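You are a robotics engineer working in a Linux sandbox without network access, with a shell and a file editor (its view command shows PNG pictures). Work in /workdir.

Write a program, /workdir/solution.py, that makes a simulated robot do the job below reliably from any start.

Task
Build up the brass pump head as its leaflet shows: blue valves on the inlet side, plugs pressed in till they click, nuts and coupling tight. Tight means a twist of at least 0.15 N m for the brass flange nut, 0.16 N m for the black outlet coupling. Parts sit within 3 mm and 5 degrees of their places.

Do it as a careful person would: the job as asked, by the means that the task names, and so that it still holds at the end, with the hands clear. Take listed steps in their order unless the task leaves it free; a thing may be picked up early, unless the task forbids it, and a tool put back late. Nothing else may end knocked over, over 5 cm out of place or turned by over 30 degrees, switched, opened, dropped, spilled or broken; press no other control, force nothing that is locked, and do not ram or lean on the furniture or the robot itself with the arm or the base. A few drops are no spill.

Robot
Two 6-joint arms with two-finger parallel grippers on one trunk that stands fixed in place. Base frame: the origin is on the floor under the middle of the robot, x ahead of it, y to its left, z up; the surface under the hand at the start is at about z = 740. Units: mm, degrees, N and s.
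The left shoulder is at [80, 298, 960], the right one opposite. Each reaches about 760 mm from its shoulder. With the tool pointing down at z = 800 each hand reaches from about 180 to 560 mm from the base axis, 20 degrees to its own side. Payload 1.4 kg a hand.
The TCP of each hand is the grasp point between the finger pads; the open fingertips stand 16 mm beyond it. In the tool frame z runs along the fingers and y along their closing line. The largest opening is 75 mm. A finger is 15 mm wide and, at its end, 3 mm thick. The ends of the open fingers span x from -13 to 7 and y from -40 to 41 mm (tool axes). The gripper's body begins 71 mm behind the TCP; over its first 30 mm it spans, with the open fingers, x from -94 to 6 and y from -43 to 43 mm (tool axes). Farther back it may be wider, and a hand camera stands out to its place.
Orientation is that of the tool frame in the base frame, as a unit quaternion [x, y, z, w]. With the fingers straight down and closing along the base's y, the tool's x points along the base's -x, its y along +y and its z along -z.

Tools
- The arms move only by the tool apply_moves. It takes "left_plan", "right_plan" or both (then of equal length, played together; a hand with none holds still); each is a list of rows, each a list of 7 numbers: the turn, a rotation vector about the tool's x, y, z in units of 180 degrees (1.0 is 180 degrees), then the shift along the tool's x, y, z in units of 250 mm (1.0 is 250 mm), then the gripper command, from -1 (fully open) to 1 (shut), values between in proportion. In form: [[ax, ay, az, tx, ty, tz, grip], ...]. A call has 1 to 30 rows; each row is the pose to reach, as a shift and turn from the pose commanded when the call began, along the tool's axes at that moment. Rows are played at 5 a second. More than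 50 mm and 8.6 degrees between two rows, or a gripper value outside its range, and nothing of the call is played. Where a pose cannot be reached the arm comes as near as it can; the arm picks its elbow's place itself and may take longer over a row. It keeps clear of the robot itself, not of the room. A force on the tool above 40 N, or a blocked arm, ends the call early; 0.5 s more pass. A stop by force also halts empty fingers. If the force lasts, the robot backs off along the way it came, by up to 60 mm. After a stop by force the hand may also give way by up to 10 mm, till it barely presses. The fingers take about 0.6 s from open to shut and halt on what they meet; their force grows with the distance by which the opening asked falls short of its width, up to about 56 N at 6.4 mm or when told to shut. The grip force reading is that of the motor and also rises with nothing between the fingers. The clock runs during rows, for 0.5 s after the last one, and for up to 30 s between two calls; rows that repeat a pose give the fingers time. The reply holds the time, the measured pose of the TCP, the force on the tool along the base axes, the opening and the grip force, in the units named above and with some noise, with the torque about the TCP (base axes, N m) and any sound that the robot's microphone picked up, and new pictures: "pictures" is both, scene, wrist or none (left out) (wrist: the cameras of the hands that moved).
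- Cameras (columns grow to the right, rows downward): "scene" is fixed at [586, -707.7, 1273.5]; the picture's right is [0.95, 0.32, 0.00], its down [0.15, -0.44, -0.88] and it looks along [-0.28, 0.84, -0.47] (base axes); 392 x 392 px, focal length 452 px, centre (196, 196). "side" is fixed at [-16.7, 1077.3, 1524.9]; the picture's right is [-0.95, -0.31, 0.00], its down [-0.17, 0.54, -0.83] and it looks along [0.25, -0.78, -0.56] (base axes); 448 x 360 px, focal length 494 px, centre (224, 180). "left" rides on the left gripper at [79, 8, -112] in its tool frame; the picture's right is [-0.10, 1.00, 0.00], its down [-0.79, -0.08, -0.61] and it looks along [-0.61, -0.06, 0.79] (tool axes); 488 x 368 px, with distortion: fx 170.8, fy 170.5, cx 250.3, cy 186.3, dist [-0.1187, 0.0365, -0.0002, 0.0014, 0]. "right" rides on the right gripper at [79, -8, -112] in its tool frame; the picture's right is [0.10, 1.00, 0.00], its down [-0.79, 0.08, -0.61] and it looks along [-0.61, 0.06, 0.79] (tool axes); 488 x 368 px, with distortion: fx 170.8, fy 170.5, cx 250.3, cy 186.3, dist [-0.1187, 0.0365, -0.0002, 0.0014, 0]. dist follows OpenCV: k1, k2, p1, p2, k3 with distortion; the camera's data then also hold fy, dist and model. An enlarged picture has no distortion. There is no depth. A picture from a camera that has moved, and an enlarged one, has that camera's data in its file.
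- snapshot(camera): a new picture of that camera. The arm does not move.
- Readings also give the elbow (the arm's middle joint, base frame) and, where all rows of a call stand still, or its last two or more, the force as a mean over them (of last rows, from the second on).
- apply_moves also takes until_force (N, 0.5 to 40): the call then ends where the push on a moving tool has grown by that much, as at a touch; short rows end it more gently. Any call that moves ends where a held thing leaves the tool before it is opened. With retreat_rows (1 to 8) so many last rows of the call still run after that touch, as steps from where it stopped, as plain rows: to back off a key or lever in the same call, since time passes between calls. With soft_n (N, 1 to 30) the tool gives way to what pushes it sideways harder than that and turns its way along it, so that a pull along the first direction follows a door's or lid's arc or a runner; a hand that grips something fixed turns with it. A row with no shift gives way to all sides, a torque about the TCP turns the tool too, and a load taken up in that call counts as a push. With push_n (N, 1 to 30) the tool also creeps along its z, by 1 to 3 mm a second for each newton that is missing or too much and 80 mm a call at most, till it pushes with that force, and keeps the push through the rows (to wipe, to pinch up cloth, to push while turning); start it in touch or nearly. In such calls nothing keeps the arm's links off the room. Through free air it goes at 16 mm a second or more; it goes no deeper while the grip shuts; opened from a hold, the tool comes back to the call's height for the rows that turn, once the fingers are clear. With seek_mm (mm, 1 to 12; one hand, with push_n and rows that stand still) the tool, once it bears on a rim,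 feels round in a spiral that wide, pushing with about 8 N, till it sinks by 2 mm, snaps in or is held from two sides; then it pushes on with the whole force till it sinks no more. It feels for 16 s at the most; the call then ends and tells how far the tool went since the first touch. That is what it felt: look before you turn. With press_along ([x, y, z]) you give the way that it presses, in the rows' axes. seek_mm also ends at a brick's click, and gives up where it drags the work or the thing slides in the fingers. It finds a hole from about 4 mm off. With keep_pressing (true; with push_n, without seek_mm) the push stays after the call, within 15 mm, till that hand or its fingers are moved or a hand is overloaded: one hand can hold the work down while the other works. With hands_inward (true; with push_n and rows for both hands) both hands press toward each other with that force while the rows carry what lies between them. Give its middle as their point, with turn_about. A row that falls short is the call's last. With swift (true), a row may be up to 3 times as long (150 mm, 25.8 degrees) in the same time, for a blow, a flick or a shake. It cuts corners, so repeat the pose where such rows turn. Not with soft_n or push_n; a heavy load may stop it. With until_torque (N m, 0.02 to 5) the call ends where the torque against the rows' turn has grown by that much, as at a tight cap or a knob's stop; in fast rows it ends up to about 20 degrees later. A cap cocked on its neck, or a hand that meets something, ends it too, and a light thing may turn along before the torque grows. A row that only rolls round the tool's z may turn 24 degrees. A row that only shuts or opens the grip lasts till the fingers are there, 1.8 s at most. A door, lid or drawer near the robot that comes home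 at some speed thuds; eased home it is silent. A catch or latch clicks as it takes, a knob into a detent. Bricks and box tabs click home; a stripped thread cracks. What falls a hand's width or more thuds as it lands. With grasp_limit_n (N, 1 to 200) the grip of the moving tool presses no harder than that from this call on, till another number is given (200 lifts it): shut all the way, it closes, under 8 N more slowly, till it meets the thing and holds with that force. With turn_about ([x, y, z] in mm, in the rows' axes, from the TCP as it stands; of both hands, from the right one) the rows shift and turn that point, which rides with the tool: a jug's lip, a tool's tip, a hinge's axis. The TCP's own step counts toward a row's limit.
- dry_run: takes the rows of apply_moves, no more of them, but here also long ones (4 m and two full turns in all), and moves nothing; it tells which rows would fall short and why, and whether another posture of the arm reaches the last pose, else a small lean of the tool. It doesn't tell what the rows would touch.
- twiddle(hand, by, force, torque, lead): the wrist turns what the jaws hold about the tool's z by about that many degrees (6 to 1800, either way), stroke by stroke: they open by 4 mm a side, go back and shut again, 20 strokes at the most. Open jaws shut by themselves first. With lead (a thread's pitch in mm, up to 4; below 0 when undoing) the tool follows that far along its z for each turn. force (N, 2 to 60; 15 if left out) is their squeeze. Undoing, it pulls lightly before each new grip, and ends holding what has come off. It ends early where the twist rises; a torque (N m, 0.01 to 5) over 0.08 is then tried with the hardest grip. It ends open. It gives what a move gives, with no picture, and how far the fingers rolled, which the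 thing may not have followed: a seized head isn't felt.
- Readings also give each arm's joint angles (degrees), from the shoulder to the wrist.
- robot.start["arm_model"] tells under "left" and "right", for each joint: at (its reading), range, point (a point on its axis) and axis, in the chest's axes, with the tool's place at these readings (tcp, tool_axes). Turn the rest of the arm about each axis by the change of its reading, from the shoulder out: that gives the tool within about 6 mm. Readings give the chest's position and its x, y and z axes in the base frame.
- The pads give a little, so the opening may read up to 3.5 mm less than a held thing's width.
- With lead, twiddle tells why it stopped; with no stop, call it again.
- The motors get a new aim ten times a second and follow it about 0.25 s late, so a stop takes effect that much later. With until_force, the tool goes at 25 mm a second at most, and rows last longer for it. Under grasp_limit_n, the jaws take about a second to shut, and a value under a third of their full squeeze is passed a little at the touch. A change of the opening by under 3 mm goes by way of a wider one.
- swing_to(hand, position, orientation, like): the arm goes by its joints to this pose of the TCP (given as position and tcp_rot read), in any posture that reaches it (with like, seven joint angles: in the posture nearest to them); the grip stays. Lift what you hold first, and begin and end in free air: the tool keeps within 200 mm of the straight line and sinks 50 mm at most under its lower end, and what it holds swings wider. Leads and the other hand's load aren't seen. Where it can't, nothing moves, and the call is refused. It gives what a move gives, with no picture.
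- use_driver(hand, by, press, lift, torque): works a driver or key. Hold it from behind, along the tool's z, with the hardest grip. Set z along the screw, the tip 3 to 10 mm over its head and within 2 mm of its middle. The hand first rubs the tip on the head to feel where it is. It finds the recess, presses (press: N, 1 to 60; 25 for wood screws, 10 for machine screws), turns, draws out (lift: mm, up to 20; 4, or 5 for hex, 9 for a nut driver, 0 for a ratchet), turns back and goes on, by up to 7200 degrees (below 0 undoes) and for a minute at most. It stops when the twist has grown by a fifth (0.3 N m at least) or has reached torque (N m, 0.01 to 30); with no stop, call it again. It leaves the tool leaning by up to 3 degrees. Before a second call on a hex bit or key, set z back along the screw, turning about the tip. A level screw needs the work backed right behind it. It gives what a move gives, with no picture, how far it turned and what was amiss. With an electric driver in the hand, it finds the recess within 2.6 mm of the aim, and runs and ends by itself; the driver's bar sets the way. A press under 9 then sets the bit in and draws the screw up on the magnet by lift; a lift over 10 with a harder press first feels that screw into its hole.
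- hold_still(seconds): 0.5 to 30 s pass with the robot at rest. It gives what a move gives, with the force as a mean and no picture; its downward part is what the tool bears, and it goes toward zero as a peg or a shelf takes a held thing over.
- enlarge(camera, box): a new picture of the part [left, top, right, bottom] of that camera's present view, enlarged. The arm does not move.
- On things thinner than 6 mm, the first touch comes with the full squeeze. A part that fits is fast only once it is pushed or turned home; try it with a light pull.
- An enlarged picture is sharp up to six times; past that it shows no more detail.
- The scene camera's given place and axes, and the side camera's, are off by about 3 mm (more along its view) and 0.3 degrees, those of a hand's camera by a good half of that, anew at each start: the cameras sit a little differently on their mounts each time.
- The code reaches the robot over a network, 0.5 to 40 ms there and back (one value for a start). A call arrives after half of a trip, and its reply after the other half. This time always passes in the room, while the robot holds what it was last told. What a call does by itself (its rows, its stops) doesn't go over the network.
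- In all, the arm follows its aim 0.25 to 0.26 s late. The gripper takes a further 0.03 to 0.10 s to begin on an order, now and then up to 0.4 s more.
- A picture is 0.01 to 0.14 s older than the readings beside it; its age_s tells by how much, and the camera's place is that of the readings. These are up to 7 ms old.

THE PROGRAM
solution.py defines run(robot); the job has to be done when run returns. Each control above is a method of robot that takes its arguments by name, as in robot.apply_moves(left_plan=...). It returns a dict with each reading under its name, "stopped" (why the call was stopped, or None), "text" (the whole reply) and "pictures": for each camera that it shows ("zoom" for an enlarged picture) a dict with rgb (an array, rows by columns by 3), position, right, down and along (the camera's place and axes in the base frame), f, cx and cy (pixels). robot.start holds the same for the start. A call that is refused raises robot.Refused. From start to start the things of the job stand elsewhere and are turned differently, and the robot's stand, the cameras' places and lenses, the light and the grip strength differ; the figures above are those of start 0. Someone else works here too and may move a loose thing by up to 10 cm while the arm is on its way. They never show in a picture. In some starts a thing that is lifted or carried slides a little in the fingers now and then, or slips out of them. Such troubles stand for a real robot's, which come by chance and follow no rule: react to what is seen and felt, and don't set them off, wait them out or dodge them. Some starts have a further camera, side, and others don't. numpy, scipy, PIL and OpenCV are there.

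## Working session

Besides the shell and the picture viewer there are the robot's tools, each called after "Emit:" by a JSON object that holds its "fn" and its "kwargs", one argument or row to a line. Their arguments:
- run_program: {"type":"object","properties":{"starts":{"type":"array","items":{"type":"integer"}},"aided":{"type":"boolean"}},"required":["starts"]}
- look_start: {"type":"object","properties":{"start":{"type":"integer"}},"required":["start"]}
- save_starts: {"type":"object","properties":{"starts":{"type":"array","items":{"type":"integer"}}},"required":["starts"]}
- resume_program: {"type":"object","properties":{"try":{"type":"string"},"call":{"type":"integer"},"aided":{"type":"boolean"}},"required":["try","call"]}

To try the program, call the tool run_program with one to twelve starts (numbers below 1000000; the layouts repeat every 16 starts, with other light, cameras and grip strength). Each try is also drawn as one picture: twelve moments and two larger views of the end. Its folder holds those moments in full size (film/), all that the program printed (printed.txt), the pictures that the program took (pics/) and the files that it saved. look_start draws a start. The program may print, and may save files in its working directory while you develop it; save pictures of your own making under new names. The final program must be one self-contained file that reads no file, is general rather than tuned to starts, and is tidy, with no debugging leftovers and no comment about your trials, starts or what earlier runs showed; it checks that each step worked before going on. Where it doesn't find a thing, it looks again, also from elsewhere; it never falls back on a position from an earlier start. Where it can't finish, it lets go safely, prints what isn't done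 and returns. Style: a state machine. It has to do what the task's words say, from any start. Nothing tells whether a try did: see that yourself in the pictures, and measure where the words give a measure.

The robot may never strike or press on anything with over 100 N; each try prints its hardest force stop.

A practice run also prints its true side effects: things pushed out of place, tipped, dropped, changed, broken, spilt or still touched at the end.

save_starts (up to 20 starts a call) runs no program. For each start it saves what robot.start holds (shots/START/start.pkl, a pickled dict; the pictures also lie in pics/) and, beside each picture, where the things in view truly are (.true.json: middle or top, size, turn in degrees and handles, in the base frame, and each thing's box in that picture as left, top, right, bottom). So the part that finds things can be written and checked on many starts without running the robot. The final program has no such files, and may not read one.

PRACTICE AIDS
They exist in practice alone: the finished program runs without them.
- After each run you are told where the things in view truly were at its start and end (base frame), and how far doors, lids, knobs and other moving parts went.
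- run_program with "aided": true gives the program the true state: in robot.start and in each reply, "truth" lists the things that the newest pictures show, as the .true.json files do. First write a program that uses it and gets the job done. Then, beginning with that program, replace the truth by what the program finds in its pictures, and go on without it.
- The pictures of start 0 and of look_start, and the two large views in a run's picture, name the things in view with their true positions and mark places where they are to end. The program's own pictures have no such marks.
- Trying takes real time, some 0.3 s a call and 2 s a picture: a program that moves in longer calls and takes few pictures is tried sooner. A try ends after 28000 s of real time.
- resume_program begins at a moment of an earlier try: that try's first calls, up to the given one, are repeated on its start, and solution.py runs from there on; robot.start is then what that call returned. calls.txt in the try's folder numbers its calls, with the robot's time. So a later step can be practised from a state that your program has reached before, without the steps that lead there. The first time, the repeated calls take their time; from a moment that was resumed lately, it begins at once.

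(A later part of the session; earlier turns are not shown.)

```bash
cd /workdir && cat src/i_skills.py src/d_arm.py
```

```text
# ----------------------------------------------------------------------------------------------
# Fine work with soft, sticky joints
# ----------------------------------------------------------------------------------------------


def landing_error(arm, held, goal, span):
    """By how much a held part would miss its goal if the shoulder alone lowered it.

    Gives the miss in x, in y and by its heading at the distance span, and how it changes with each joint.
    """
    part = arm.tool @ held
    jacobian = arm.chain.jacobian(arm.q, held.p)
    sinking = np.eye(3) - np.outer(jacobian[:3, SHOULDER], Z) / jacobian[2, SHOULDER]
    return (np.r_[(sinking @ (part.p - goal.p))[:2], span * wrap(part.yaw - goal.yaw, math.pi)],
            np.r_[(sinking @ jacobian[:3])[:2], span * jacobian[5:]])


def trim(arm, held, goal, span, tolerance):
    """Steers a held part over its goal with the wrist; tells whether it got near.

    A joint that has come to rest jumps when it is nudged, so each one backs off and comes up anew.
    """
    joints = np.array([PITCH, SIDE, ROLL] if span else [PITCH, SIDE])
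    lead = np.where(abs(arm.lead) > 0.45 * arm.friction, arm.lead, 0.8 * arm.friction)
    for turns_left in range(5, -1, -1):
        miss, change = landing_error(arm, held, goal, span)
        note("  trim", miss, np.degrees(arm.lead))
        if norm(miss) < tolerance or not turns_left or abs(lead[joints]).max() > 3 * DEG:
            break
        step = np.zeros(6)
        step[joints] = -np.linalg.lstsq(change[:, joints], miss, rcond=None)[0]
        moved = abs(step) * norm(change, axis=0) > 0.5 * tolerance
        aim = np.where(moved, arm.balanced(arm.q + step) + lead, arm.eased)
        back = moved * (2 * lead + np.sign(lead) * (abs(step) + 1.0 * DEG))
        arm.play(aim - np.outer([1, 1, 0.3, 0.15, 0, 0], back))
        lead = np.where(moved, arm.lead, lead)
    return norm(miss) < 3


def sink(arm, point, depth):
    """Lowers a point of the tool by the shoulder alone, while friction holds the other joints."""
    start = arm.eased
    start[SHOULDER] = (arm.balanced(arm.q) + arm.friction)[SHOULDER]
    end = start.copy()
    end[SHOULDER] -= depth / arm.chain.jacobian(arm.q, point)[2, SHOULDER]
    arm.play(start + np.outer([0, 0.3, 0.6, 0.85, 1, 1], end - start))


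def press(arm, point, most):
    """Presses down ever harder with a point of the tool, till something clicks or the force is reached."""
    for force in range(4, most + 1, 3):
        if not arm.clicked:
            arm.play(np.linspace(arm.aim, arm.bearing_down(arm.q, point, force), 4)[1:])
            note("  press", force, (arm.tool @ point)[2] - MAT_Z, arm.heard)
    arm.play(np.linspace(arm.aim, arm.eased, 4)[1:])


def bearing_along(arm, tools, point, force):
    """The aims that take the tool through a stack of poses while a point of it presses down."""
    path = arm.calibration.joints(tools)
    ways = np.clip(np.gradient(path, axis=0) / (0.15 * DEG), -1, 1) * (np.arange(6) != SHOULDER)
    return arm.bearing_down(path, point, force) + arm.chain.friction(path) * ways


def turned_about(tool, pivot, angle):
    """The tool turned clockwise about the upright through pivot."""
    return Pose(pivot) @ spin(Z, -angle) @ Pose(-pivot) @ tool


def stroke(arm, pivot, angle, pitch):
    """Screws on what the fingers hold by an angle, bearing down lightly; tells whether it resisted."""
    angles = np.linspace(0, angle, max(math.ceil(angle / (7.5 * DEG)), 1) + 1)
    tools = turned_about(arm.tool, pivot, angles).shifted(np.outer(-angles * pitch / (2 * math.pi), Z))
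    aims = bearing_along(arm, tools, arm.tool.inv @ pivot, 1.5)
    return any(arm.play(part, until_torque=0.2) or arm.torque[2] > 0.27
               for part in np.array_split(aims, math.ceil(len(aims) / 14)))


def wrench(arm, pivot, torque):
    """Twists ever harder on what the fingers hold; tells whether it came to bear this torque."""
    for lead in np.r_[3, 3.5, 4, 4.5, 4.5, 5, 5, 5.5, 5.5, 6] * DEG:
        arm.play([arm.calibration.joints(turned_about(arm.tool, pivot, lead)) + BALANCE] * 3)
        note("  wrench", lead / DEG, arm.width, arm.torque, np.degrees(arm.aim - arm.q), arm.q[ROLL] / DEG, arm.heard)
        if not 0.2 < arm.torque[2] < torque:
            break
    return arm.torque[2] >= torque
# ----------------------------------------------------------------------------------------------
# The arms. Their joints are: azimuth, shoulder, elbow, wrist pitch, wrist side and roll.
# ----------------------------------------------------------------------------------------------

AZIMUTH, SHOULDER, ELBOW, PITCH, SIDE, ROLL = range(6)
AXES = (Z, Y, Y, Y, X, Z)
LINKS = np.array([(20, 0, 0), (0, 0, 264), (-60, 0, 245), (0, 0, 74), (0, 0, 0), (44, 0, 166.3)])
LOWEST = np.array([-140, -85, 24, -87, -80, -117]) * DEG
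HIGHEST = np.array([140, 115, 172, 87, 80, 117]) * DEG
FRICTION = np.array([0.3, 0.27, 0.3, 0.6, 0.7, 0.8]) * DEG     # how far an aim must lead its joint,
LOAD_FRICTION = np.array([0, 0.27, 0.22, 0.6, 0.4, 0]) * DEG   # and more for each 100 mm of lever
BALANCE = np.array([0, -0.2, -0.1, -0.1, 0, 0]) * DEG          # the lead at which a joint is at ease
STIFFNESS = np.array([80, 80, 80, 10, 10, 10]) * 1000.0        # N mm for each radian of lead
SIDE_READING = np.array([0, 0, 0, 0, 90, 0])                   # what a straight wrist reads
OPEN = 75.0


class Mishap(Exception):
    """A step didn't go as it should."""


class Chain:
    """An arm's nominal kinematics, for one set of joint angles or a stack of them."""

    def __init__(self, foot):
        self.foot = np.asarray(foot, float)

    def frames(self, q):
        """The tool's pose, and each joint's axis with a point on it."""
        frame, axes, points = Pose(self.foot), [], []
        for angle, axis, link in zip(np.moveaxis(q, -1, 0), AXES, LINKS):
            frame = frame @ spin(axis, angle)
            axes.append(frame.R @ axis)
            points.append(frame.p)
            frame = frame @ Pose(link)
        return frame, np.stack(axes, -2), np.stack(points, -2)

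    def pose(self, q):
        return self.frames(q)[0]

    def jacobian(self, q, point=(0, 0, 0)):
        """How a point of the tool moves and the tool turns with each joint, in the base's axes."""
        tool, axes, points = self.frames(q)
        return np.r_[np.cross(axes, tool @ point - points).T, axes.T]

    def levers(self, q, point=(-20, 0, -100)):
        """The lever about each joint of the hand's weight, or one at another point, in units of 100 mm."""
        tool, axes, points = self.frames(q)
        return (np.cross(Z, (tool @ point)[..., None, :] - points) * axes).sum(-1) / 100

    def give(self, q, point, force):
        """How far the joints give under a weight at a point of the tool."""
        return 100 * self.levers(q, point) * force / STIFFNESS

    def friction(self, q):
        return FRICTION + LOAD_FRICTION * abs(self.levers(q))

    def joints(self, tool):
        """The angles that give a pose; where it is too far, the elbow's is below its range."""
        wrist = tool @ -LINKS[ROLL] - self.foot
        azimuth = np.arctan2(wrist[..., 1], wrist[..., 0])
        R = spin(Z, -azimuth).R @ tool.R
        pitch = np.arctan2(R[..., 0, 2], R[..., 2, 2]) % (2 * math.pi)
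        out = norm(wrist[..., :2], axis=-1) - LINKS[AZIMUTH, 0] - LINKS[PITCH, 2] * np.sin(pitch)
        up = wrist[..., 2] - LINKS[PITCH, 2] * np.cos(pitch)
        upper, fore = norm(LINKS[SHOULDER]), norm(LINKS[ELBOW])
        bend = np.arccos(np.clip((out ** 2 + up ** 2 - upper ** 2 - fore ** 2) / (2 * upper * fore), -1, 1))
        shoulder = np.arctan2(out, up) - np.arctan2(fore * np.sin(bend), upper + fore * np.cos(bend))
        elbow = bend - math.atan2(LINKS[ELBOW, 0], LINKS[ELBOW, 2])
        return np.stack([azimuth, shoulder, elbow, pitch - shoulder - elbow,
                         -np.arcsin(np.clip(R[..., 1, 2], -1, 1)), np.arctan2(R[..., 1, 0], R[..., 1, 1])], -1)


def slack(q):
    """How far joint angles are inside their ranges."""
    return np.minimum(q - LOWEST, HIGHEST - q).min(-1)


class Calibration:
    """What lies between an arm's readings and its hand's true pose, learned by a Kalman filter.

    The state's rows are the joints' offsets, play and sag, a twist of the arm's foot, one of the
    hand, and a remainder that holds only near the posture in which it was seen.
    """

    def __init__(self, chain):
        self.chain, self.seen_at = chain, np.zeros(6)
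        self.state = np.zeros((6, 6))
        self.state[1] = np.array([-0.19, -0.11, -0.03, -0.09, -0.15, -0.15]) * DEG
        self.state[2] = np.array([0, 0.07, 0, 0.7, 0.4, 0.35]) * DEG
        self.remainder = spread(0.7, 0.2)
        self.covariance = np.diag(np.r_[
            (np.array([0.7, 0.7, 0.7, 2, 2, 3] + [0.03] * 6 + [0.01, 0.1, 0.1, 0.2, 0.2, 0.5]) * DEG) ** 2,
            np.diag(spread([7, 7, 3], 0.5)), np.diag(spread(2, 0.4)), np.diag(self.remainder)])

    def _causes(self, q, lead):
        return np.array([np.ones_like(q), np.clip(lead / self.chain.friction(q), -1, 1), self.chain.levers(q)])

    def _error(self, q, lead):
        return np.einsum("c...j,cj->...j", self._causes(q, lead), self.state[:3])

    @property
    def base(self):
        return Pose(self.chain.foot).twisted(self.state[3]) @ Pose(-self.chain.foot)

    @property
    def hand(self):
        return Pose().twisted(self.state[4] + self.state[5])

    def pose(self, q, lead=0.0):
        return self.base @ self.chain.pose(q + self._error(q, lead)) @ self.hand

    def joints(self, tool):
        q = self.chain.joints(self.base.inv @ tool @ self.hand.inv)
        return q - self._error(q, 0.0)

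    def _jacobian(self, q, lead):
        tool = self.chain.pose(q)
        by_joint = np.kron(np.eye(2), tool.R.T) @ self.chain.jacobian(q)
        return np.hstack([by_joint * cause for cause in self._causes(q, lead)]
                         + [(tool.inv @ Pose(self.chain.foot)).adjoint, np.eye(6), np.eye(6)])

    def doubt(self, q, lead):
        """Moves the filter on to this posture and gives the covariance of the hand's twist."""
        keep = math.exp(-norm(q - self.seen_at) / (25 * DEG) - 0.03)
        self.seen_at = q
        self.state[5] *= keep
        self.covariance[30:] *= keep
        self.covariance[:, 30:] *= keep
        self.covariance[30:, 30:] += (1 - keep ** 2) * self.remainder
        jacobian = self._jacobian(q, lead)
        return jacobian @ self.covariance @ jacobian.T

    def learn(self, q, lead, tool, information, pull):
        """Takes in a sighting of the hand at the pose tool."""
        jacobian = self._jacobian(q, lead)
        self.covariance = np.linalg.inv(np.linalg.inv(self.covariance) + jacobian.T @ information @ jacobian)
        change = self.covariance @ jacobian.T @ (information @ self.pose(q, lead).twist_to(tool) + pull)
        self.state += change.reshape(6, 6)


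def row_counts(poses):
    """How many rows each step along a stack of poses takes at full speed."""
    steps = poses[:-1].twist_to(poses[1:])
    return np.maximum(norm(steps[:, :3], axis=1) / 48, norm(steps[:, 3:], axis=1) / (8.3 * DEG))


class Arm:
    """One arm with its gripper and camera. q holds its read joint angles, aim the commanded ones."""

    def __init__(self, robot, side):
        self.robot, self.side = robot, side
        model = robot.start["arm_model"][side]
        mirror = model["axis"][0][2]
        self.signs = np.array([mirror, 1, 1, 1, mirror, mirror])
        self.chain = Chain(np.r_[model["point"][0][:2], 0] + np.round(robot.start["chest position"]))
        self.calibration = Calibration(self.chain)
        self.lens = robot.start["pictures"][side]
        self.aim = self._angles(model["at"])
        self.mount = self.chain.pose(self.aim).inv @ camera_pose(self.lens)
        self.opening, self.weight, self.heard = OPEN, 0.0, ""
        self.rest = np.array([math.copysign(50, self.chain.foot[1]), 0, 100, 75, 0, 0]) * DEG
        self._take(robot.start)

    def _angles(self, reading):
        return (np.delete(reading, 2) - SIDE_READING) * self.signs * DEG

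    def _take(self, reply):
        q = self._angles(reply[self.side + "_joint angles"])
        jacobian = self.chain.jacobian(q)[:3]
        miss = reply[self.side + "_position"] - self.chain.pose(q).p
        self.q = q + jacobian.T @ np.linalg.solve(jacobian @ jacobian.T + 200 ** 2 * np.eye(3), miss)
        self.width = reply[self.side + "_width"]
        self.force = np.array(reply[self.side + "_wrist_force"])
        self.torque = np.array(reply[self.side + "_ft_torque"])
        self.heard += str(reply.get("heard", ""))

    @property
    def tool(self):
        return self.calibration.pose(self.q, self.aim - self.q)

    @property
    def resting(self):
        return abs(self.q - self.rest).max() < 5 * DEG

    @property
    def clicked(self):
        return "snap" in self.heard or "click" in self.heard

    @property
    def friction(self):
        return self.chain.friction(self.q)

    def balanced(self, q):
        """The aims that keep the joints at ease at these angles, with what the hand carries."""
        return q + BALANCE - self.chain.give(q, (0, 0, TIP - 10), self.weight)

    @property
    def lead(self):
        return self.aim - self.balanced(self.q)

    def play(self, aims, opening=None, **options):
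        """Sends the joints' aims as rows; tells whether a stop on torque ended them."""
        self.opening = self.opening if opening is None else opening
        aims = np.r_[[self.aim], aims]
        counts = np.ceil(1.02 * row_counts(self.chain.pose(aims)) + 1e-6).astype(int)
        aims = np.concatenate([np.linspace(a, b, n + 1)[1:] for a, b, n in zip(aims, aims[1:], counts)])
        for part in np.array_split(aims, math.ceil(len(aims) / 30)):
            steps = self.chain.pose(self.aim).twist_to(self.chain.pose(part))
            rows = np.c_[steps[:, 3:] / math.pi, steps[:, :3] / 250, np.full(len(part), 1 - 2 * self.opening / OPEN)]
            reply = self.robot.apply_moves(**{self.side + "_plan": rows.tolist()}, **options)
            self._take(reply)
            self.aim = part[-1]
            if reply["stopped"] or "short by" in reply["text"]:
                self.aim = self.balanced(self.q)
                self.anchor()
            if not reply["stopped"] and abs(self.aim - part[-1]).max() > 5 * DEG:
                raise Mishap(f"the {self.side} arm didn't get there")
            if reply["stopped"] and "torque" not in reply["stopped"]:
                raise Mishap(f"the {self.side} arm was stopped: {reply['stopped']}")
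            if reply["stopped"]:
                return True
        return False

    def anchor(self):
        """Sets the aim outright, for rows count from it and a stop leaves it unknown."""
        tool = self.chain.pose(self.aim)
        reading = np.insert(self.aim * self.signs / DEG + SIDE_READING, 2, 0)
        try:
            self._take(self.robot.swing_to(hand=self.side, position=tool.p.tolist(), like=reading.tolist(),
                                           orientation=Rotation.from_matrix(tool.R).as_quat().tolist()))
        except self.robot.Refused:
            self.aim = self.q

    @property
    def eased(self):
        """An aim close to the present one at which no joint is about to slip."""
        return self.balanced(self.q) + np.clip(self.lead, -0.4 * self.friction, 0.4 * self.friction)

    def bearing_down(self, q, point, force):
        """The aim at which a point of the tool presses down with a force."""
        return q + BALANCE + self.chain.give(q, point, force) + self.chain.friction(q) * (np.arange(6) == SHOULDER)

    def follow(self, path, speed=0.9, rest=0):
        """Moves along joint angles, with each aim leading its joint by as much as friction needs."""
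        path = np.r_[[self.q], path]
        along = np.r_[0, np.cumsum(row_counts(self.chain.pose(path)) + 1e-9)]
        count = math.ceil(along[-1] / speed) + 2
        pace = np.minimum(np.minimum(np.arange(count, 0, -1), np.arange(count) + 1), 3)
        stops = np.cumsum(pace) / pace.sum() * along[-1]
        at, way, aims = self.q, np.zeros(6), []
        for q in np.transpose([np.interp(stops, along, angles) for angles in path.T]):
            moves = ((q - at) * way > 0) | (abs(q - at) > 0.1 * DEG)
            at, way = np.where(moves, q, at), np.where(moves, np.sign(q - at), way)
            aims.append(self.balanced(at) + self.chain.friction(at) * way)
        self.play(aims + aims[-1:] * rest)

    def glide(self, tool, speed=0.3, rest=0):
        """Moves the tool straight to a pose, or as far towards it as the joints allow."""
        path = self.calibration.joints(self.tool.twisted(np.outer(np.linspace(0, 1, 9)[1:], self.tool.twist_to(tool))))
        path = path[np.minimum.accumulate(slack(path)) > 1 * DEG]
        if len(path):
            self.follow(path, speed, rest)

    def grip(self, opening, limit=200):
        self.weight = 0.0
        if abs(self.lead).max() > 2 * DEG:
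            self.play([self.eased])
        self.play([self.eased], opening, grasp_limit_n=limit)

    def look(self, points, least=0.0):
        """An enlarged picture round these points, without the gripper; None if they are out of view."""
        box = picture_box(self.lens, (self.tool @ self.mount).inv @ points, least)
        if box is None:
            return None
        picture = self.robot.enlarge(camera=self.side, box=box)["pictures"]["zoom"]
        self.q = self.chain.joints(camera_pose(picture) @ self.mount.inv)
        to_camera = self.mount.inv.adjoint
        doubt = to_camera @ self.calibration.doubt(self.q, self.aim - self.q) @ to_camera.T
        view = View(picture, self.tool @ self.mount, doubt)
        for piece in gripper_pieces(self.width + (7 if self.opening < self.width - 3 else 0)):
            view.hide(self.mount.inv @ piece, 2.0)
        return view

    def learn(self, view, fit, place):
        """Refines the calibration by the fit of a thing whose place is known."""
        to_thing = (self.mount @ fit.pose).inv.adjoint
        self.calibration.learn(self.q, self.aim - self.q, place @ (self.mount @ fit.pose).inv,
                               to_thing.T @ fit.information @ to_thing, -to_thing.T @ fit.pull)
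        view.pose = self.tool @ self.mount
```

```bash
cd /workdir && cat src/c_vision.py src/f_parts.py
```

```text
# ----------------------------------------------------------------------------------------------
# Seeing: colours are sorted into stuffs, and shapes are fitted first to those, then to edges
# ----------------------------------------------------------------------------------------------


def above(value, limit, softness):
    return 0.5 + 0.5 * np.tanh((value - limit) / softness)


def camera_pose(picture):
    return Pose(picture["position"], turn(rotvec(np.c_[picture["right"], picture["down"], picture["along"]])))


def picture_box(lens, points, least=0.0):
    """The box in a camera's plain picture round points given in its frame; None if it shows none."""
    points = points[unit(points)[:, 2] > 0.45]
    if not len(points):
        return None
    flat = points[:, :2] / points[:, 2:]
    k1, k2 = lens.get("dist", (0, 0))[:2]
    square = (flat ** 2).sum(1, keepdims=True)
    pixels = flat * (1 + k1 * square + k2 * square ** 2) * lens["f"] + (lens["cx"], lens["cy"])
    middle, half = (pixels.max(0) + pixels.min(0)) / 2, np.maximum(np.ptp(pixels, axis=0), least) / 2
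    low, high = np.maximum(middle - half, 0), np.minimum(middle + half, lens["rgb"].shape[1::-1])
    return np.r_[low, high].tolist() if (high - low > 10).all() else None


class View:
    """An undistorted picture; pose is where its camera is believed to be, doubt the covariance."""

    def __init__(self, picture, pose=None, doubt=spread(3, 0.3)):
        self.pose, self.doubt = camera_pose(picture) if pose is None else pose, doubt
        self.f, self.centre = picture["f"], np.array([picture["cx"], picture["cy"]]) - 0.5
        self.rgb = np.asarray(picture["rgb"], np.float32)
        self.size = np.array(self.rgb.shape[1::-1])
        self.tone = np.log(cv2.GaussianBlur(self.rgb, (0, 0), 0.7) + 60)
        self.hidden, self.screens = np.zeros(self.rgb.shape[:2], np.uint8), []
        self.stuff = self._sort_colours()

    def _sort_colours(self):
        """How well each pixel suits each stuff, with the green mat as the white balance."""
        r, g, b = np.moveaxis(np.log(cv2.GaussianBlur(self.rgb, (0, 0), 1.0) + 8), 2, 0)
        green, warm = g - (r + b) / 2, (r - b) / 2
        on_mat = (abs(green - 0.13) < 0.04) & (abs(warm) < 0.11)
        mat_green, mat_light = 0.13, math.log(110)
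        if on_mat.mean() > 0.03:
            mat_green, mat_light = np.median(green[on_mat]), np.median(g[on_mat])
            warm = warm - np.median(warm[on_mat])
        greenish = above(green, mat_green * 0.55, 0.02)
        cool, hot = above(-warm, 0.085, 0.03), above(warm, 0.11, 0.04)
        blue, red = above(-warm, 0.25, 0.05), above(-green, 0.14, 0.05) * hot
        yellow = above(green, 0.1 * warm, 0.03)
        paint = above(green, 0.65 * warm, 0.03) * above(warm, 0.35, 0.05) * above(g, mat_light + 0.1, 0.1)
        plate, grey = cool * (1 - blue) * above(green, -0.025, 0.02), (1 - greenish) * (1 - hot)
        dark = np.maximum(grey * (1 - plate) * above(mat_light - g, -0.6, 0.15), (1 - hot) * above(mat_light - g, 0.7, 0.12))
        return np.dstack([greenish * (1 - cool) * (1 - hot), plate, hot * yellow * (1 - paint), red, blue,
                          dark * (1 - blue), grey * above(warm, -0.12, 0.03), hot * (1 - yellow) * (1 - red),
                          np.zeros_like(g)]).astype(np.float32)

    def expect(self, place, covariance):
        """Where a thing should be in the camera's frame, with the camera's doubt added to its own."""
        pose = self.pose.inv @ place
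        return pose, covariance + pose.inv.adjoint @ self.doubt @ pose.inv.adjoint.T

    def pixels(self, points):
        """Pixels of points given in the camera's frame."""
        return points[..., :2] / np.maximum(points[..., 2:], 1.0) * self.f + self.centre

    def rays(self, pixels):
        flat = (pixels - self.centre) / self.f
        return unit(np.concatenate([flat, np.ones_like(flat[..., :1])], -1))

    def on_level(self, pixels, z):
        """The points at height z that these pixels show."""
        rays = self.rays(np.asarray(pixels, float)) @ self.pose.R.T
        return self.pose.p + rays * (z - self.pose.p[2]) / np.minimum(rays[..., 2:], -1e-3)

    def hide(self, corners, margin=3.0):
        """Leaves out what a convex body (in the camera's frame) covers."""
        hull = cv2.convexHull(np.clip(self.pixels(corners), -8000, 8000).astype(np.int32))
        cv2.fillConvexPoly(self.hidden, hull, 1)
        width = round(2 * margin * self.f / max(corners[:, 2].max(), 100.0))
        cv2.polylines(self.hidden, [hull], True, 1, max(1, width))

    def unscreened(self, points):
        """Which points (in the camera's frame) lie behind none of the shapes put up as screens."""
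        free = np.ones(len(points), bool)
        for shape, place in self.screens:
            camera = place.inv @ self.pose
            free &= shape.cast(camera.p, unit(points) @ camera.R.T)[0] > norm(points, axis=1) - 0.8
        return free

    def index(self, pixels, border=0):
        """Row and column of pixels, and whether the picture shows them."""
        at = np.rint(pixels).astype(int)
        inside = ((at >= border) & (at < self.size - border)).all(-1)
        at = np.clip(at, 0, self.size - 1)
        return at[..., 1], at[..., 0], inside & (self.hidden[at[..., 1], at[..., 0]] == 0)


@dataclass
class Fit:
    """A shape's pose in a camera's frame, what the picture told of it, and how well it suits."""
    pose: Pose
    information: np.ndarray
    pull: np.ndarray
    support: float
    count: int


def probes(view, shape, pose, count=700, rim=6.0):
    """Points on a shape and just outside its outline, with the stuff that each should show."""
    eye = pose.inv.p
    ahead = unit(shape.middle - eye)
    across = np.linalg.svd(ahead[None])[2][1:]
    to_corners = shape.corners - eye
    flat = np.clip(to_corners @ across.T / np.maximum(to_corners @ ahead, 1.0)[:, None], -1.5, 1.5)
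    depth = norm(shape.middle - eye)
    middle, size, angle = cv2.minAreaRect(flat.astype(np.float32))
    size = np.array(size) + 2 * rim / depth
    step = math.sqrt(size.prod() / count)
    grid = np.stack(np.meshgrid(*(np.linspace(-s / 2, s / 2, round(s / step)) for s in size)), -1)
    rays = unit(ahead + (grid.reshape(-1, 2) @ turn(Z * angle * DEG)[:2, :2].T + middle) @ across)
    distance, stuff = shape.cast(eye, rays)
    return eye + rays * np.where(np.isfinite(distance), distance, depth)[:, None], stuff


def colour_scores(view, pose, twists, points, stuff):
    """For each twist of the pose, how well the probes show their stuffs, from -1 to 1."""
    moved = points @ (pose.R @ turn(twists[:, 3:])).transpose(0, 2, 1) + (pose @ twists[:, :3])[:, None]
    row, column, shown = view.index(view.pixels(moved))
    outside = stuff == MAT
    main = np.bincount(stuff[~outside], minlength=ANY)[:ANY].argmax()
    suits = np.where(outside, view.stuff[row, column, MAT] - view.stuff[row, column, main],
                     2 * view.stuff[row, column, stuff] - 1) * shown
    inside = ~outside & (stuff != ANY)
    return suits @ (0.6 * inside / max(inside.sum(), 1) + 0.4 * outside / max(outside.sum(), 1))


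def fit_colours(view, shape, pose, covariance, rounds=7, samples=160):
    """Searches round a pose for the one whose colours suit best; gives it with its score."""
    random = np.random.default_rng(0)
    scale = np.linalg.cholesky(covariance)
    mean, root, best = np.zeros(6), np.eye(6), np.zeros(6)
    for k in range(rounds):
        if k in (0, rounds // 2):
            points, stuff = probes(view, shape, pose.twisted(scale @ mean))
        tries = np.r_[[best, mean], mean + random.standard_normal((samples * (1 if k else 3), 6)) @ root.T]
        scores = colour_scores(view, pose, tries @ scale.T, points, stuff)
        order = np.argsort(0.002 * (tries ** 2).sum(1) - scores)
        elite = tries[order[:samples // 8]]
        best, mean = elite[0], elite.mean(0)
        root = np.linalg.cholesky(1.2 * np.cov(elite.T) + 0.1 * root @ root.T)
    return pose.twisted(scale @ mean), scores[order[0]]


def visible_edges(view, shape, pose):
    """Edge points that the picture should show, their normals in it, and the stuff on each side."""
    eye = pose.inv.p
    step = max(4 * norm(shape.middle - eye) / view.f, shape.radius / 55)
    points, tangents = shape.edges(eye, min(step, shape.radius / 8))
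    seen = pose @ points
    keep = view.index(view.pixels(seen), 4)[2] & (seen[:, 2] > 20) & view.unscreened(seen)
    keep[keep] = shape.cast(eye, unit(points[keep] - eye))[0] > norm(points[keep] - eye, axis=1) - 0.8
    points, tangents = points[keep], tangents[keep]
    pixels = view.pixels(pose @ points)
    along = unit(view.pixels(pose @ (points + 0.1 * tangents)) - pixels)
    normals = np.c_[-along[:, 1], along[:, 0]]
    aside = normals * np.maximum(2.0, 0.8 * view.f / seen[keep, 2:])
    sides = [shape.cast(eye, view.rays(pixels + s * aside) @ pose.R)[1] for s in (-1, 1)]
    return points, pixels, normals, sides


def edge_candidates(view, pixels, normals, sides, reach, most=4):
    """Offsets along each normal at which the picture has a likely edge, and their weights."""
    offsets = np.arange(-reach - 1, reach + 1.1, 0.5)
    line = pixels[:, None] + normals[:, None] * offsets[:, None]
    along = np.c_[normals[:, 1], -normals[:, 0]][:, None]
    tone = sum(cv2.remap(view.tone, (line + along * t).astype(np.float32), None, cv2.INTER_CUBIC,
                         borderMode=cv2.BORDER_REPLICATE) for t in (-1.5, 0, 1.5)) / 3
    slope = np.gradient(tone, 0.5, axis=1)
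    grey = slope.mean(2, keepdims=True)
    strength = norm(grey + 2 * (slope - grey), axis=2)
    before, here, after = strength[:, :-2], strength[:, 1:-1], strength[:, 2:]
    place = offsets[1:-1] + 0.25 * (after - before) / np.maximum(2 * here - before - after, 1e-6)
    near, far = (view.index(line[:, 1:-1] + normals[:, None] * s)[:2] for s in (-2.5, 2.5))
    a, b = sides[0][:, None], sides[1][:, None]
    change = view.stuff[(*near, a)] - view.stuff[(*far, a)] + view.stuff[(*far, b)] - view.stuff[(*near, b)]
    suits = np.where(a == b, 0.6, 0.15 + np.clip(change, 0, 0.85))
    weight = ((here > before) & (here >= after)) * suits * here ** 2 / (here ** 2 + 0.06 ** 2)
    top = np.argsort(-weight, axis=1)[:, :most]
    return np.clip(np.take_along_axis(place, top, 1), -99, 99), np.take_along_axis(weight, top, 1)


def fit_edges(view, shape, start, prior, covariance, widths=((5, 3, 2, 1.5), (1.5, 1, 1))):
    """Draws a shape's edges onto the picture's, from the pose start and held by a prior.

    The shape may swell a little as a seventh unknown, so that its size isn't taken for distance.
    """
    pose, stiffness = start, np.eye(7) / 0.15 ** 2
    stiffness[:6, :6] = np.linalg.inv(covariance)
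    for stage in widths:
        points, pixels, normals, sides = visible_edges(view, shape, pose)
        if len(points) < 12:
            return Fit(start, np.zeros((6, 6)), np.zeros(6), 0.0, 0)
        places, weights = edge_candidates(view, pixels, normals, sides, 2.5 * stage[0])
        seen = pose @ points
        push = np.c_[normals, -(normals * seen[:, :2]).sum(1) / seen[:, 2]] * view.f / seen[:, 2:] @ pose.R
        jacobian = np.c_[push, np.cross(points, push), (push * (points - shape.middle)).sum(1) / shape.radius]
        step, back = np.zeros(7), np.r_[pose.twist_to(prior), 0]
        for width in np.repeat(stage, 3):
            likely = weights * np.exp(-0.5 * ((places - (jacobian @ step)[:, None]) / width) ** 2)
            total = likely.sum(1)
            target = (likely * places).sum(1) / (total + 1e-9)
            trust = total / (total + 0.15)
            weighted = jacobian.T * trust * min(1.0, 100 / len(points)) / width
            information = weighted @ jacobian
            step = np.linalg.solve(information + stiffness, weighted @ target + stiffness @ back)
        pose = pose.twisted(step[:6])
    information -= np.outer(information[6], information[6]) / (information[6, 6] + stiffness[6, 6])
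    pull = weighted @ (target - jacobian @ step)
    return Fit(pose, information[:6, :6], pull[:6], trust.mean(), len(points))


def fit_shape(view, shape, prior, covariance):
    """Fits edges both from the prior and from where the colours suit, and gives the better fit."""
    starts = (prior, fit_colours(view, shape, prior, covariance)[0])
    return max((fit_edges(view, shape, start, prior, covariance) for start in starts), key=lambda fit: fit.support)
# ----------------------------------------------------------------------------------------------
# The parts, the leaflet's steps, and telling one part from another
# ----------------------------------------------------------------------------------------------


@dataclass(eq=False)
class Kind:
    name: str
    shape: Shape
    stuffs: tuple    # what it mostly looks like
    width: float     # between the pads
    tip: float       # the fingertips stay this far above its base
    sides: int       # from how many directions it can be gripped
    rim: float       # height of its base over the mat where it meets the head,
    entered: float   # where it is safely in,
    seat: float      # and where it is home
    places: list
    weight: float = 0.0
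    twist: float = 0.0    # N m at which it is tight, if it is screwed on
    pitch: float = 0.0

    @property
    def widest(self):
        return np.ptp(self.shape.corners[:, 0])

    def load(self, held):
        """Balls round the part where the hand holds it."""
        radius = math.hypot(self.widest, self.shape.height) / 2
        reach = Y * max(self.shape.corners[:, 1].max() - radius, 0)
        return ball_row(held @ (self.shape.middle - reach), held @ (self.shape.middle + reach),
                        1 + round(2 * reach[1] / radius), radius)


ROUND = 24
BLUE_VALVES = Kind("blue valve", BLUE_VALVE, (BLUE,), 14, 17, ROUND, 56, 43, 34, PORTS[:3])
RED_VALVES = Kind("red valve", RED_VALVE, (RED,), 14, 17, ROUND, 56, 43, 34, PORTS[3:])
PLUGS = Kind("plug", PLUG, (STEEL,), 28, 11, ROUND, 56, 52, 48, PORTS, 0.6)
COVERS = Kind("cover", COVER, (STEEL, PLATE), 30, 0, 2, 88.5, 74, 68, [(-ROW_X, 0), (ROW_X, 0)], 3.3)
NUTS = Kind("nut", NUT, (BRASS,), 19, 4.5, 6, 88.5, 84, 76, STUDS, 0.2, 0.15, 1.25)
JETTERS = Kind("jetter", JETTER, (BRASS,), 16, 16, ROUND, 75.3, 66, 58, [OUTLET])
COUPLINGS = Kind("coupling", COUPLING, (STEEL,), 36, 12, ROUND, 75.3, 68, 61.5, [OUTLET], 0.5, 0.16, 1.5)
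KINDS = [BLUE_VALVES, RED_VALVES, PLUGS, COVERS, NUTS, JETTERS, COUPLINGS]    # in the leaflet's order


@dataclass(eq=False)
class Part:
    kind: Kind
    pose: Pose
    score: float = 1.0

    @property
    def middle(self):
        return self.pose @ self.kind.shape.middle

    @property
    def upright(self):
        return self.pose.up[2] > 0.95

    @property
    def lying(self):
        return abs(self.pose.up[2]) < 0.5 and self.kind is not COVERS

    @property
    def heading(self):
        axis = self.pose.up if self.lying else self.pose.R[:, 0]
        return math.atan2(axis[1], axis[0])

    def doubt(self, shift, angle):
        """Covariance of a part at rest whose place is unsure by shift and whose heading by angle."""
        pivot = Pose(self.middle) @ spin(Z, self.heading)
        if self.kind is COVERS:
            return spread_about(self.pose, pivot, [shift, shift, 1.5], [0.7, 0.7 + self.pose.tilt / (4 * DEG), angle])
        if self.lying:
            return spread_about(self.pose, pivot, [shift, shift, 1], [10, 4, angle])
        return spread([shift, shift, 0.3], [0.1, 0.1, angle if self.kind is NUTS else 1])


def resting_parts(kind, point, heading):
    """The ways in which a part may rest at a point, each with a handicap for being less usual."""
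    if kind is COVERS:
        for height, axis, tilt in ((16, X, 0), (4, X, 0), (12, Y, -30), (12, Y, 30), (13, X, -5), (13, X, 5)):
            place = Pose([*point[:2], MAT_Z + height]) @ spin(Z, heading) @ spin(axis, tilt * DEG)
            yield Part(kind, place @ Pose(-kind.shape.middle)), 0.005 * (tilt != 0)
        return
    for yaw, tilt, handicap in [(0, 0, 0), (0, 180, 0.05)] + [(yaw, 90, 0.04) for yaw in range(0, 360, 60)]:
        pose = Pose(point) @ spin(Z, yaw * DEG) @ spin(Y, tilt * DEG) @ Pose(-kind.shape.middle)
        yield Part(kind, pose.shifted(Z * (MAT_Z - (pose @ kind.shape.corners)[:, 2].min()))), handicap


def match(view, part, shift, angle):
    """The part moved onto its picture and scored by colours and edges, and how unlikely that move is."""
    shape, prior, covariance = part.kind.shape, view.pose.inv @ part.pose, part.doubt(shift, angle)
    fit = fit_edges(view, shape, fit_colours(view, shape, prior, covariance, 5, 80)[0], prior, covariance)
    colours = colour_scores(view, fit.pose, np.zeros((1, 6)), *probes(view, shape, fit.pose))[0]
    move = prior.twist_to(fit.pose)
    return (Part(part.kind, view.pose @ fit.pose, (colours + fit.support) / 2 * (fit.count >= 40)),
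            move @ np.linalg.solve(covariance, move))


def identify(view, point, heading, kinds):
    """The part that best explains what a picture shows at a point."""
    rated = []
    for kind in kinds:
        for guess, handicap in resting_parts(kind, point, heading):
            part, surprise = match(view, guess, 6, 5 if kind is COVERS else 25)
            rated.append((part.score - handicap - 0.008 * surprise * (kind is COVERS), part))
    return max(rated, key=lambda pair: pair[0])[1]
```

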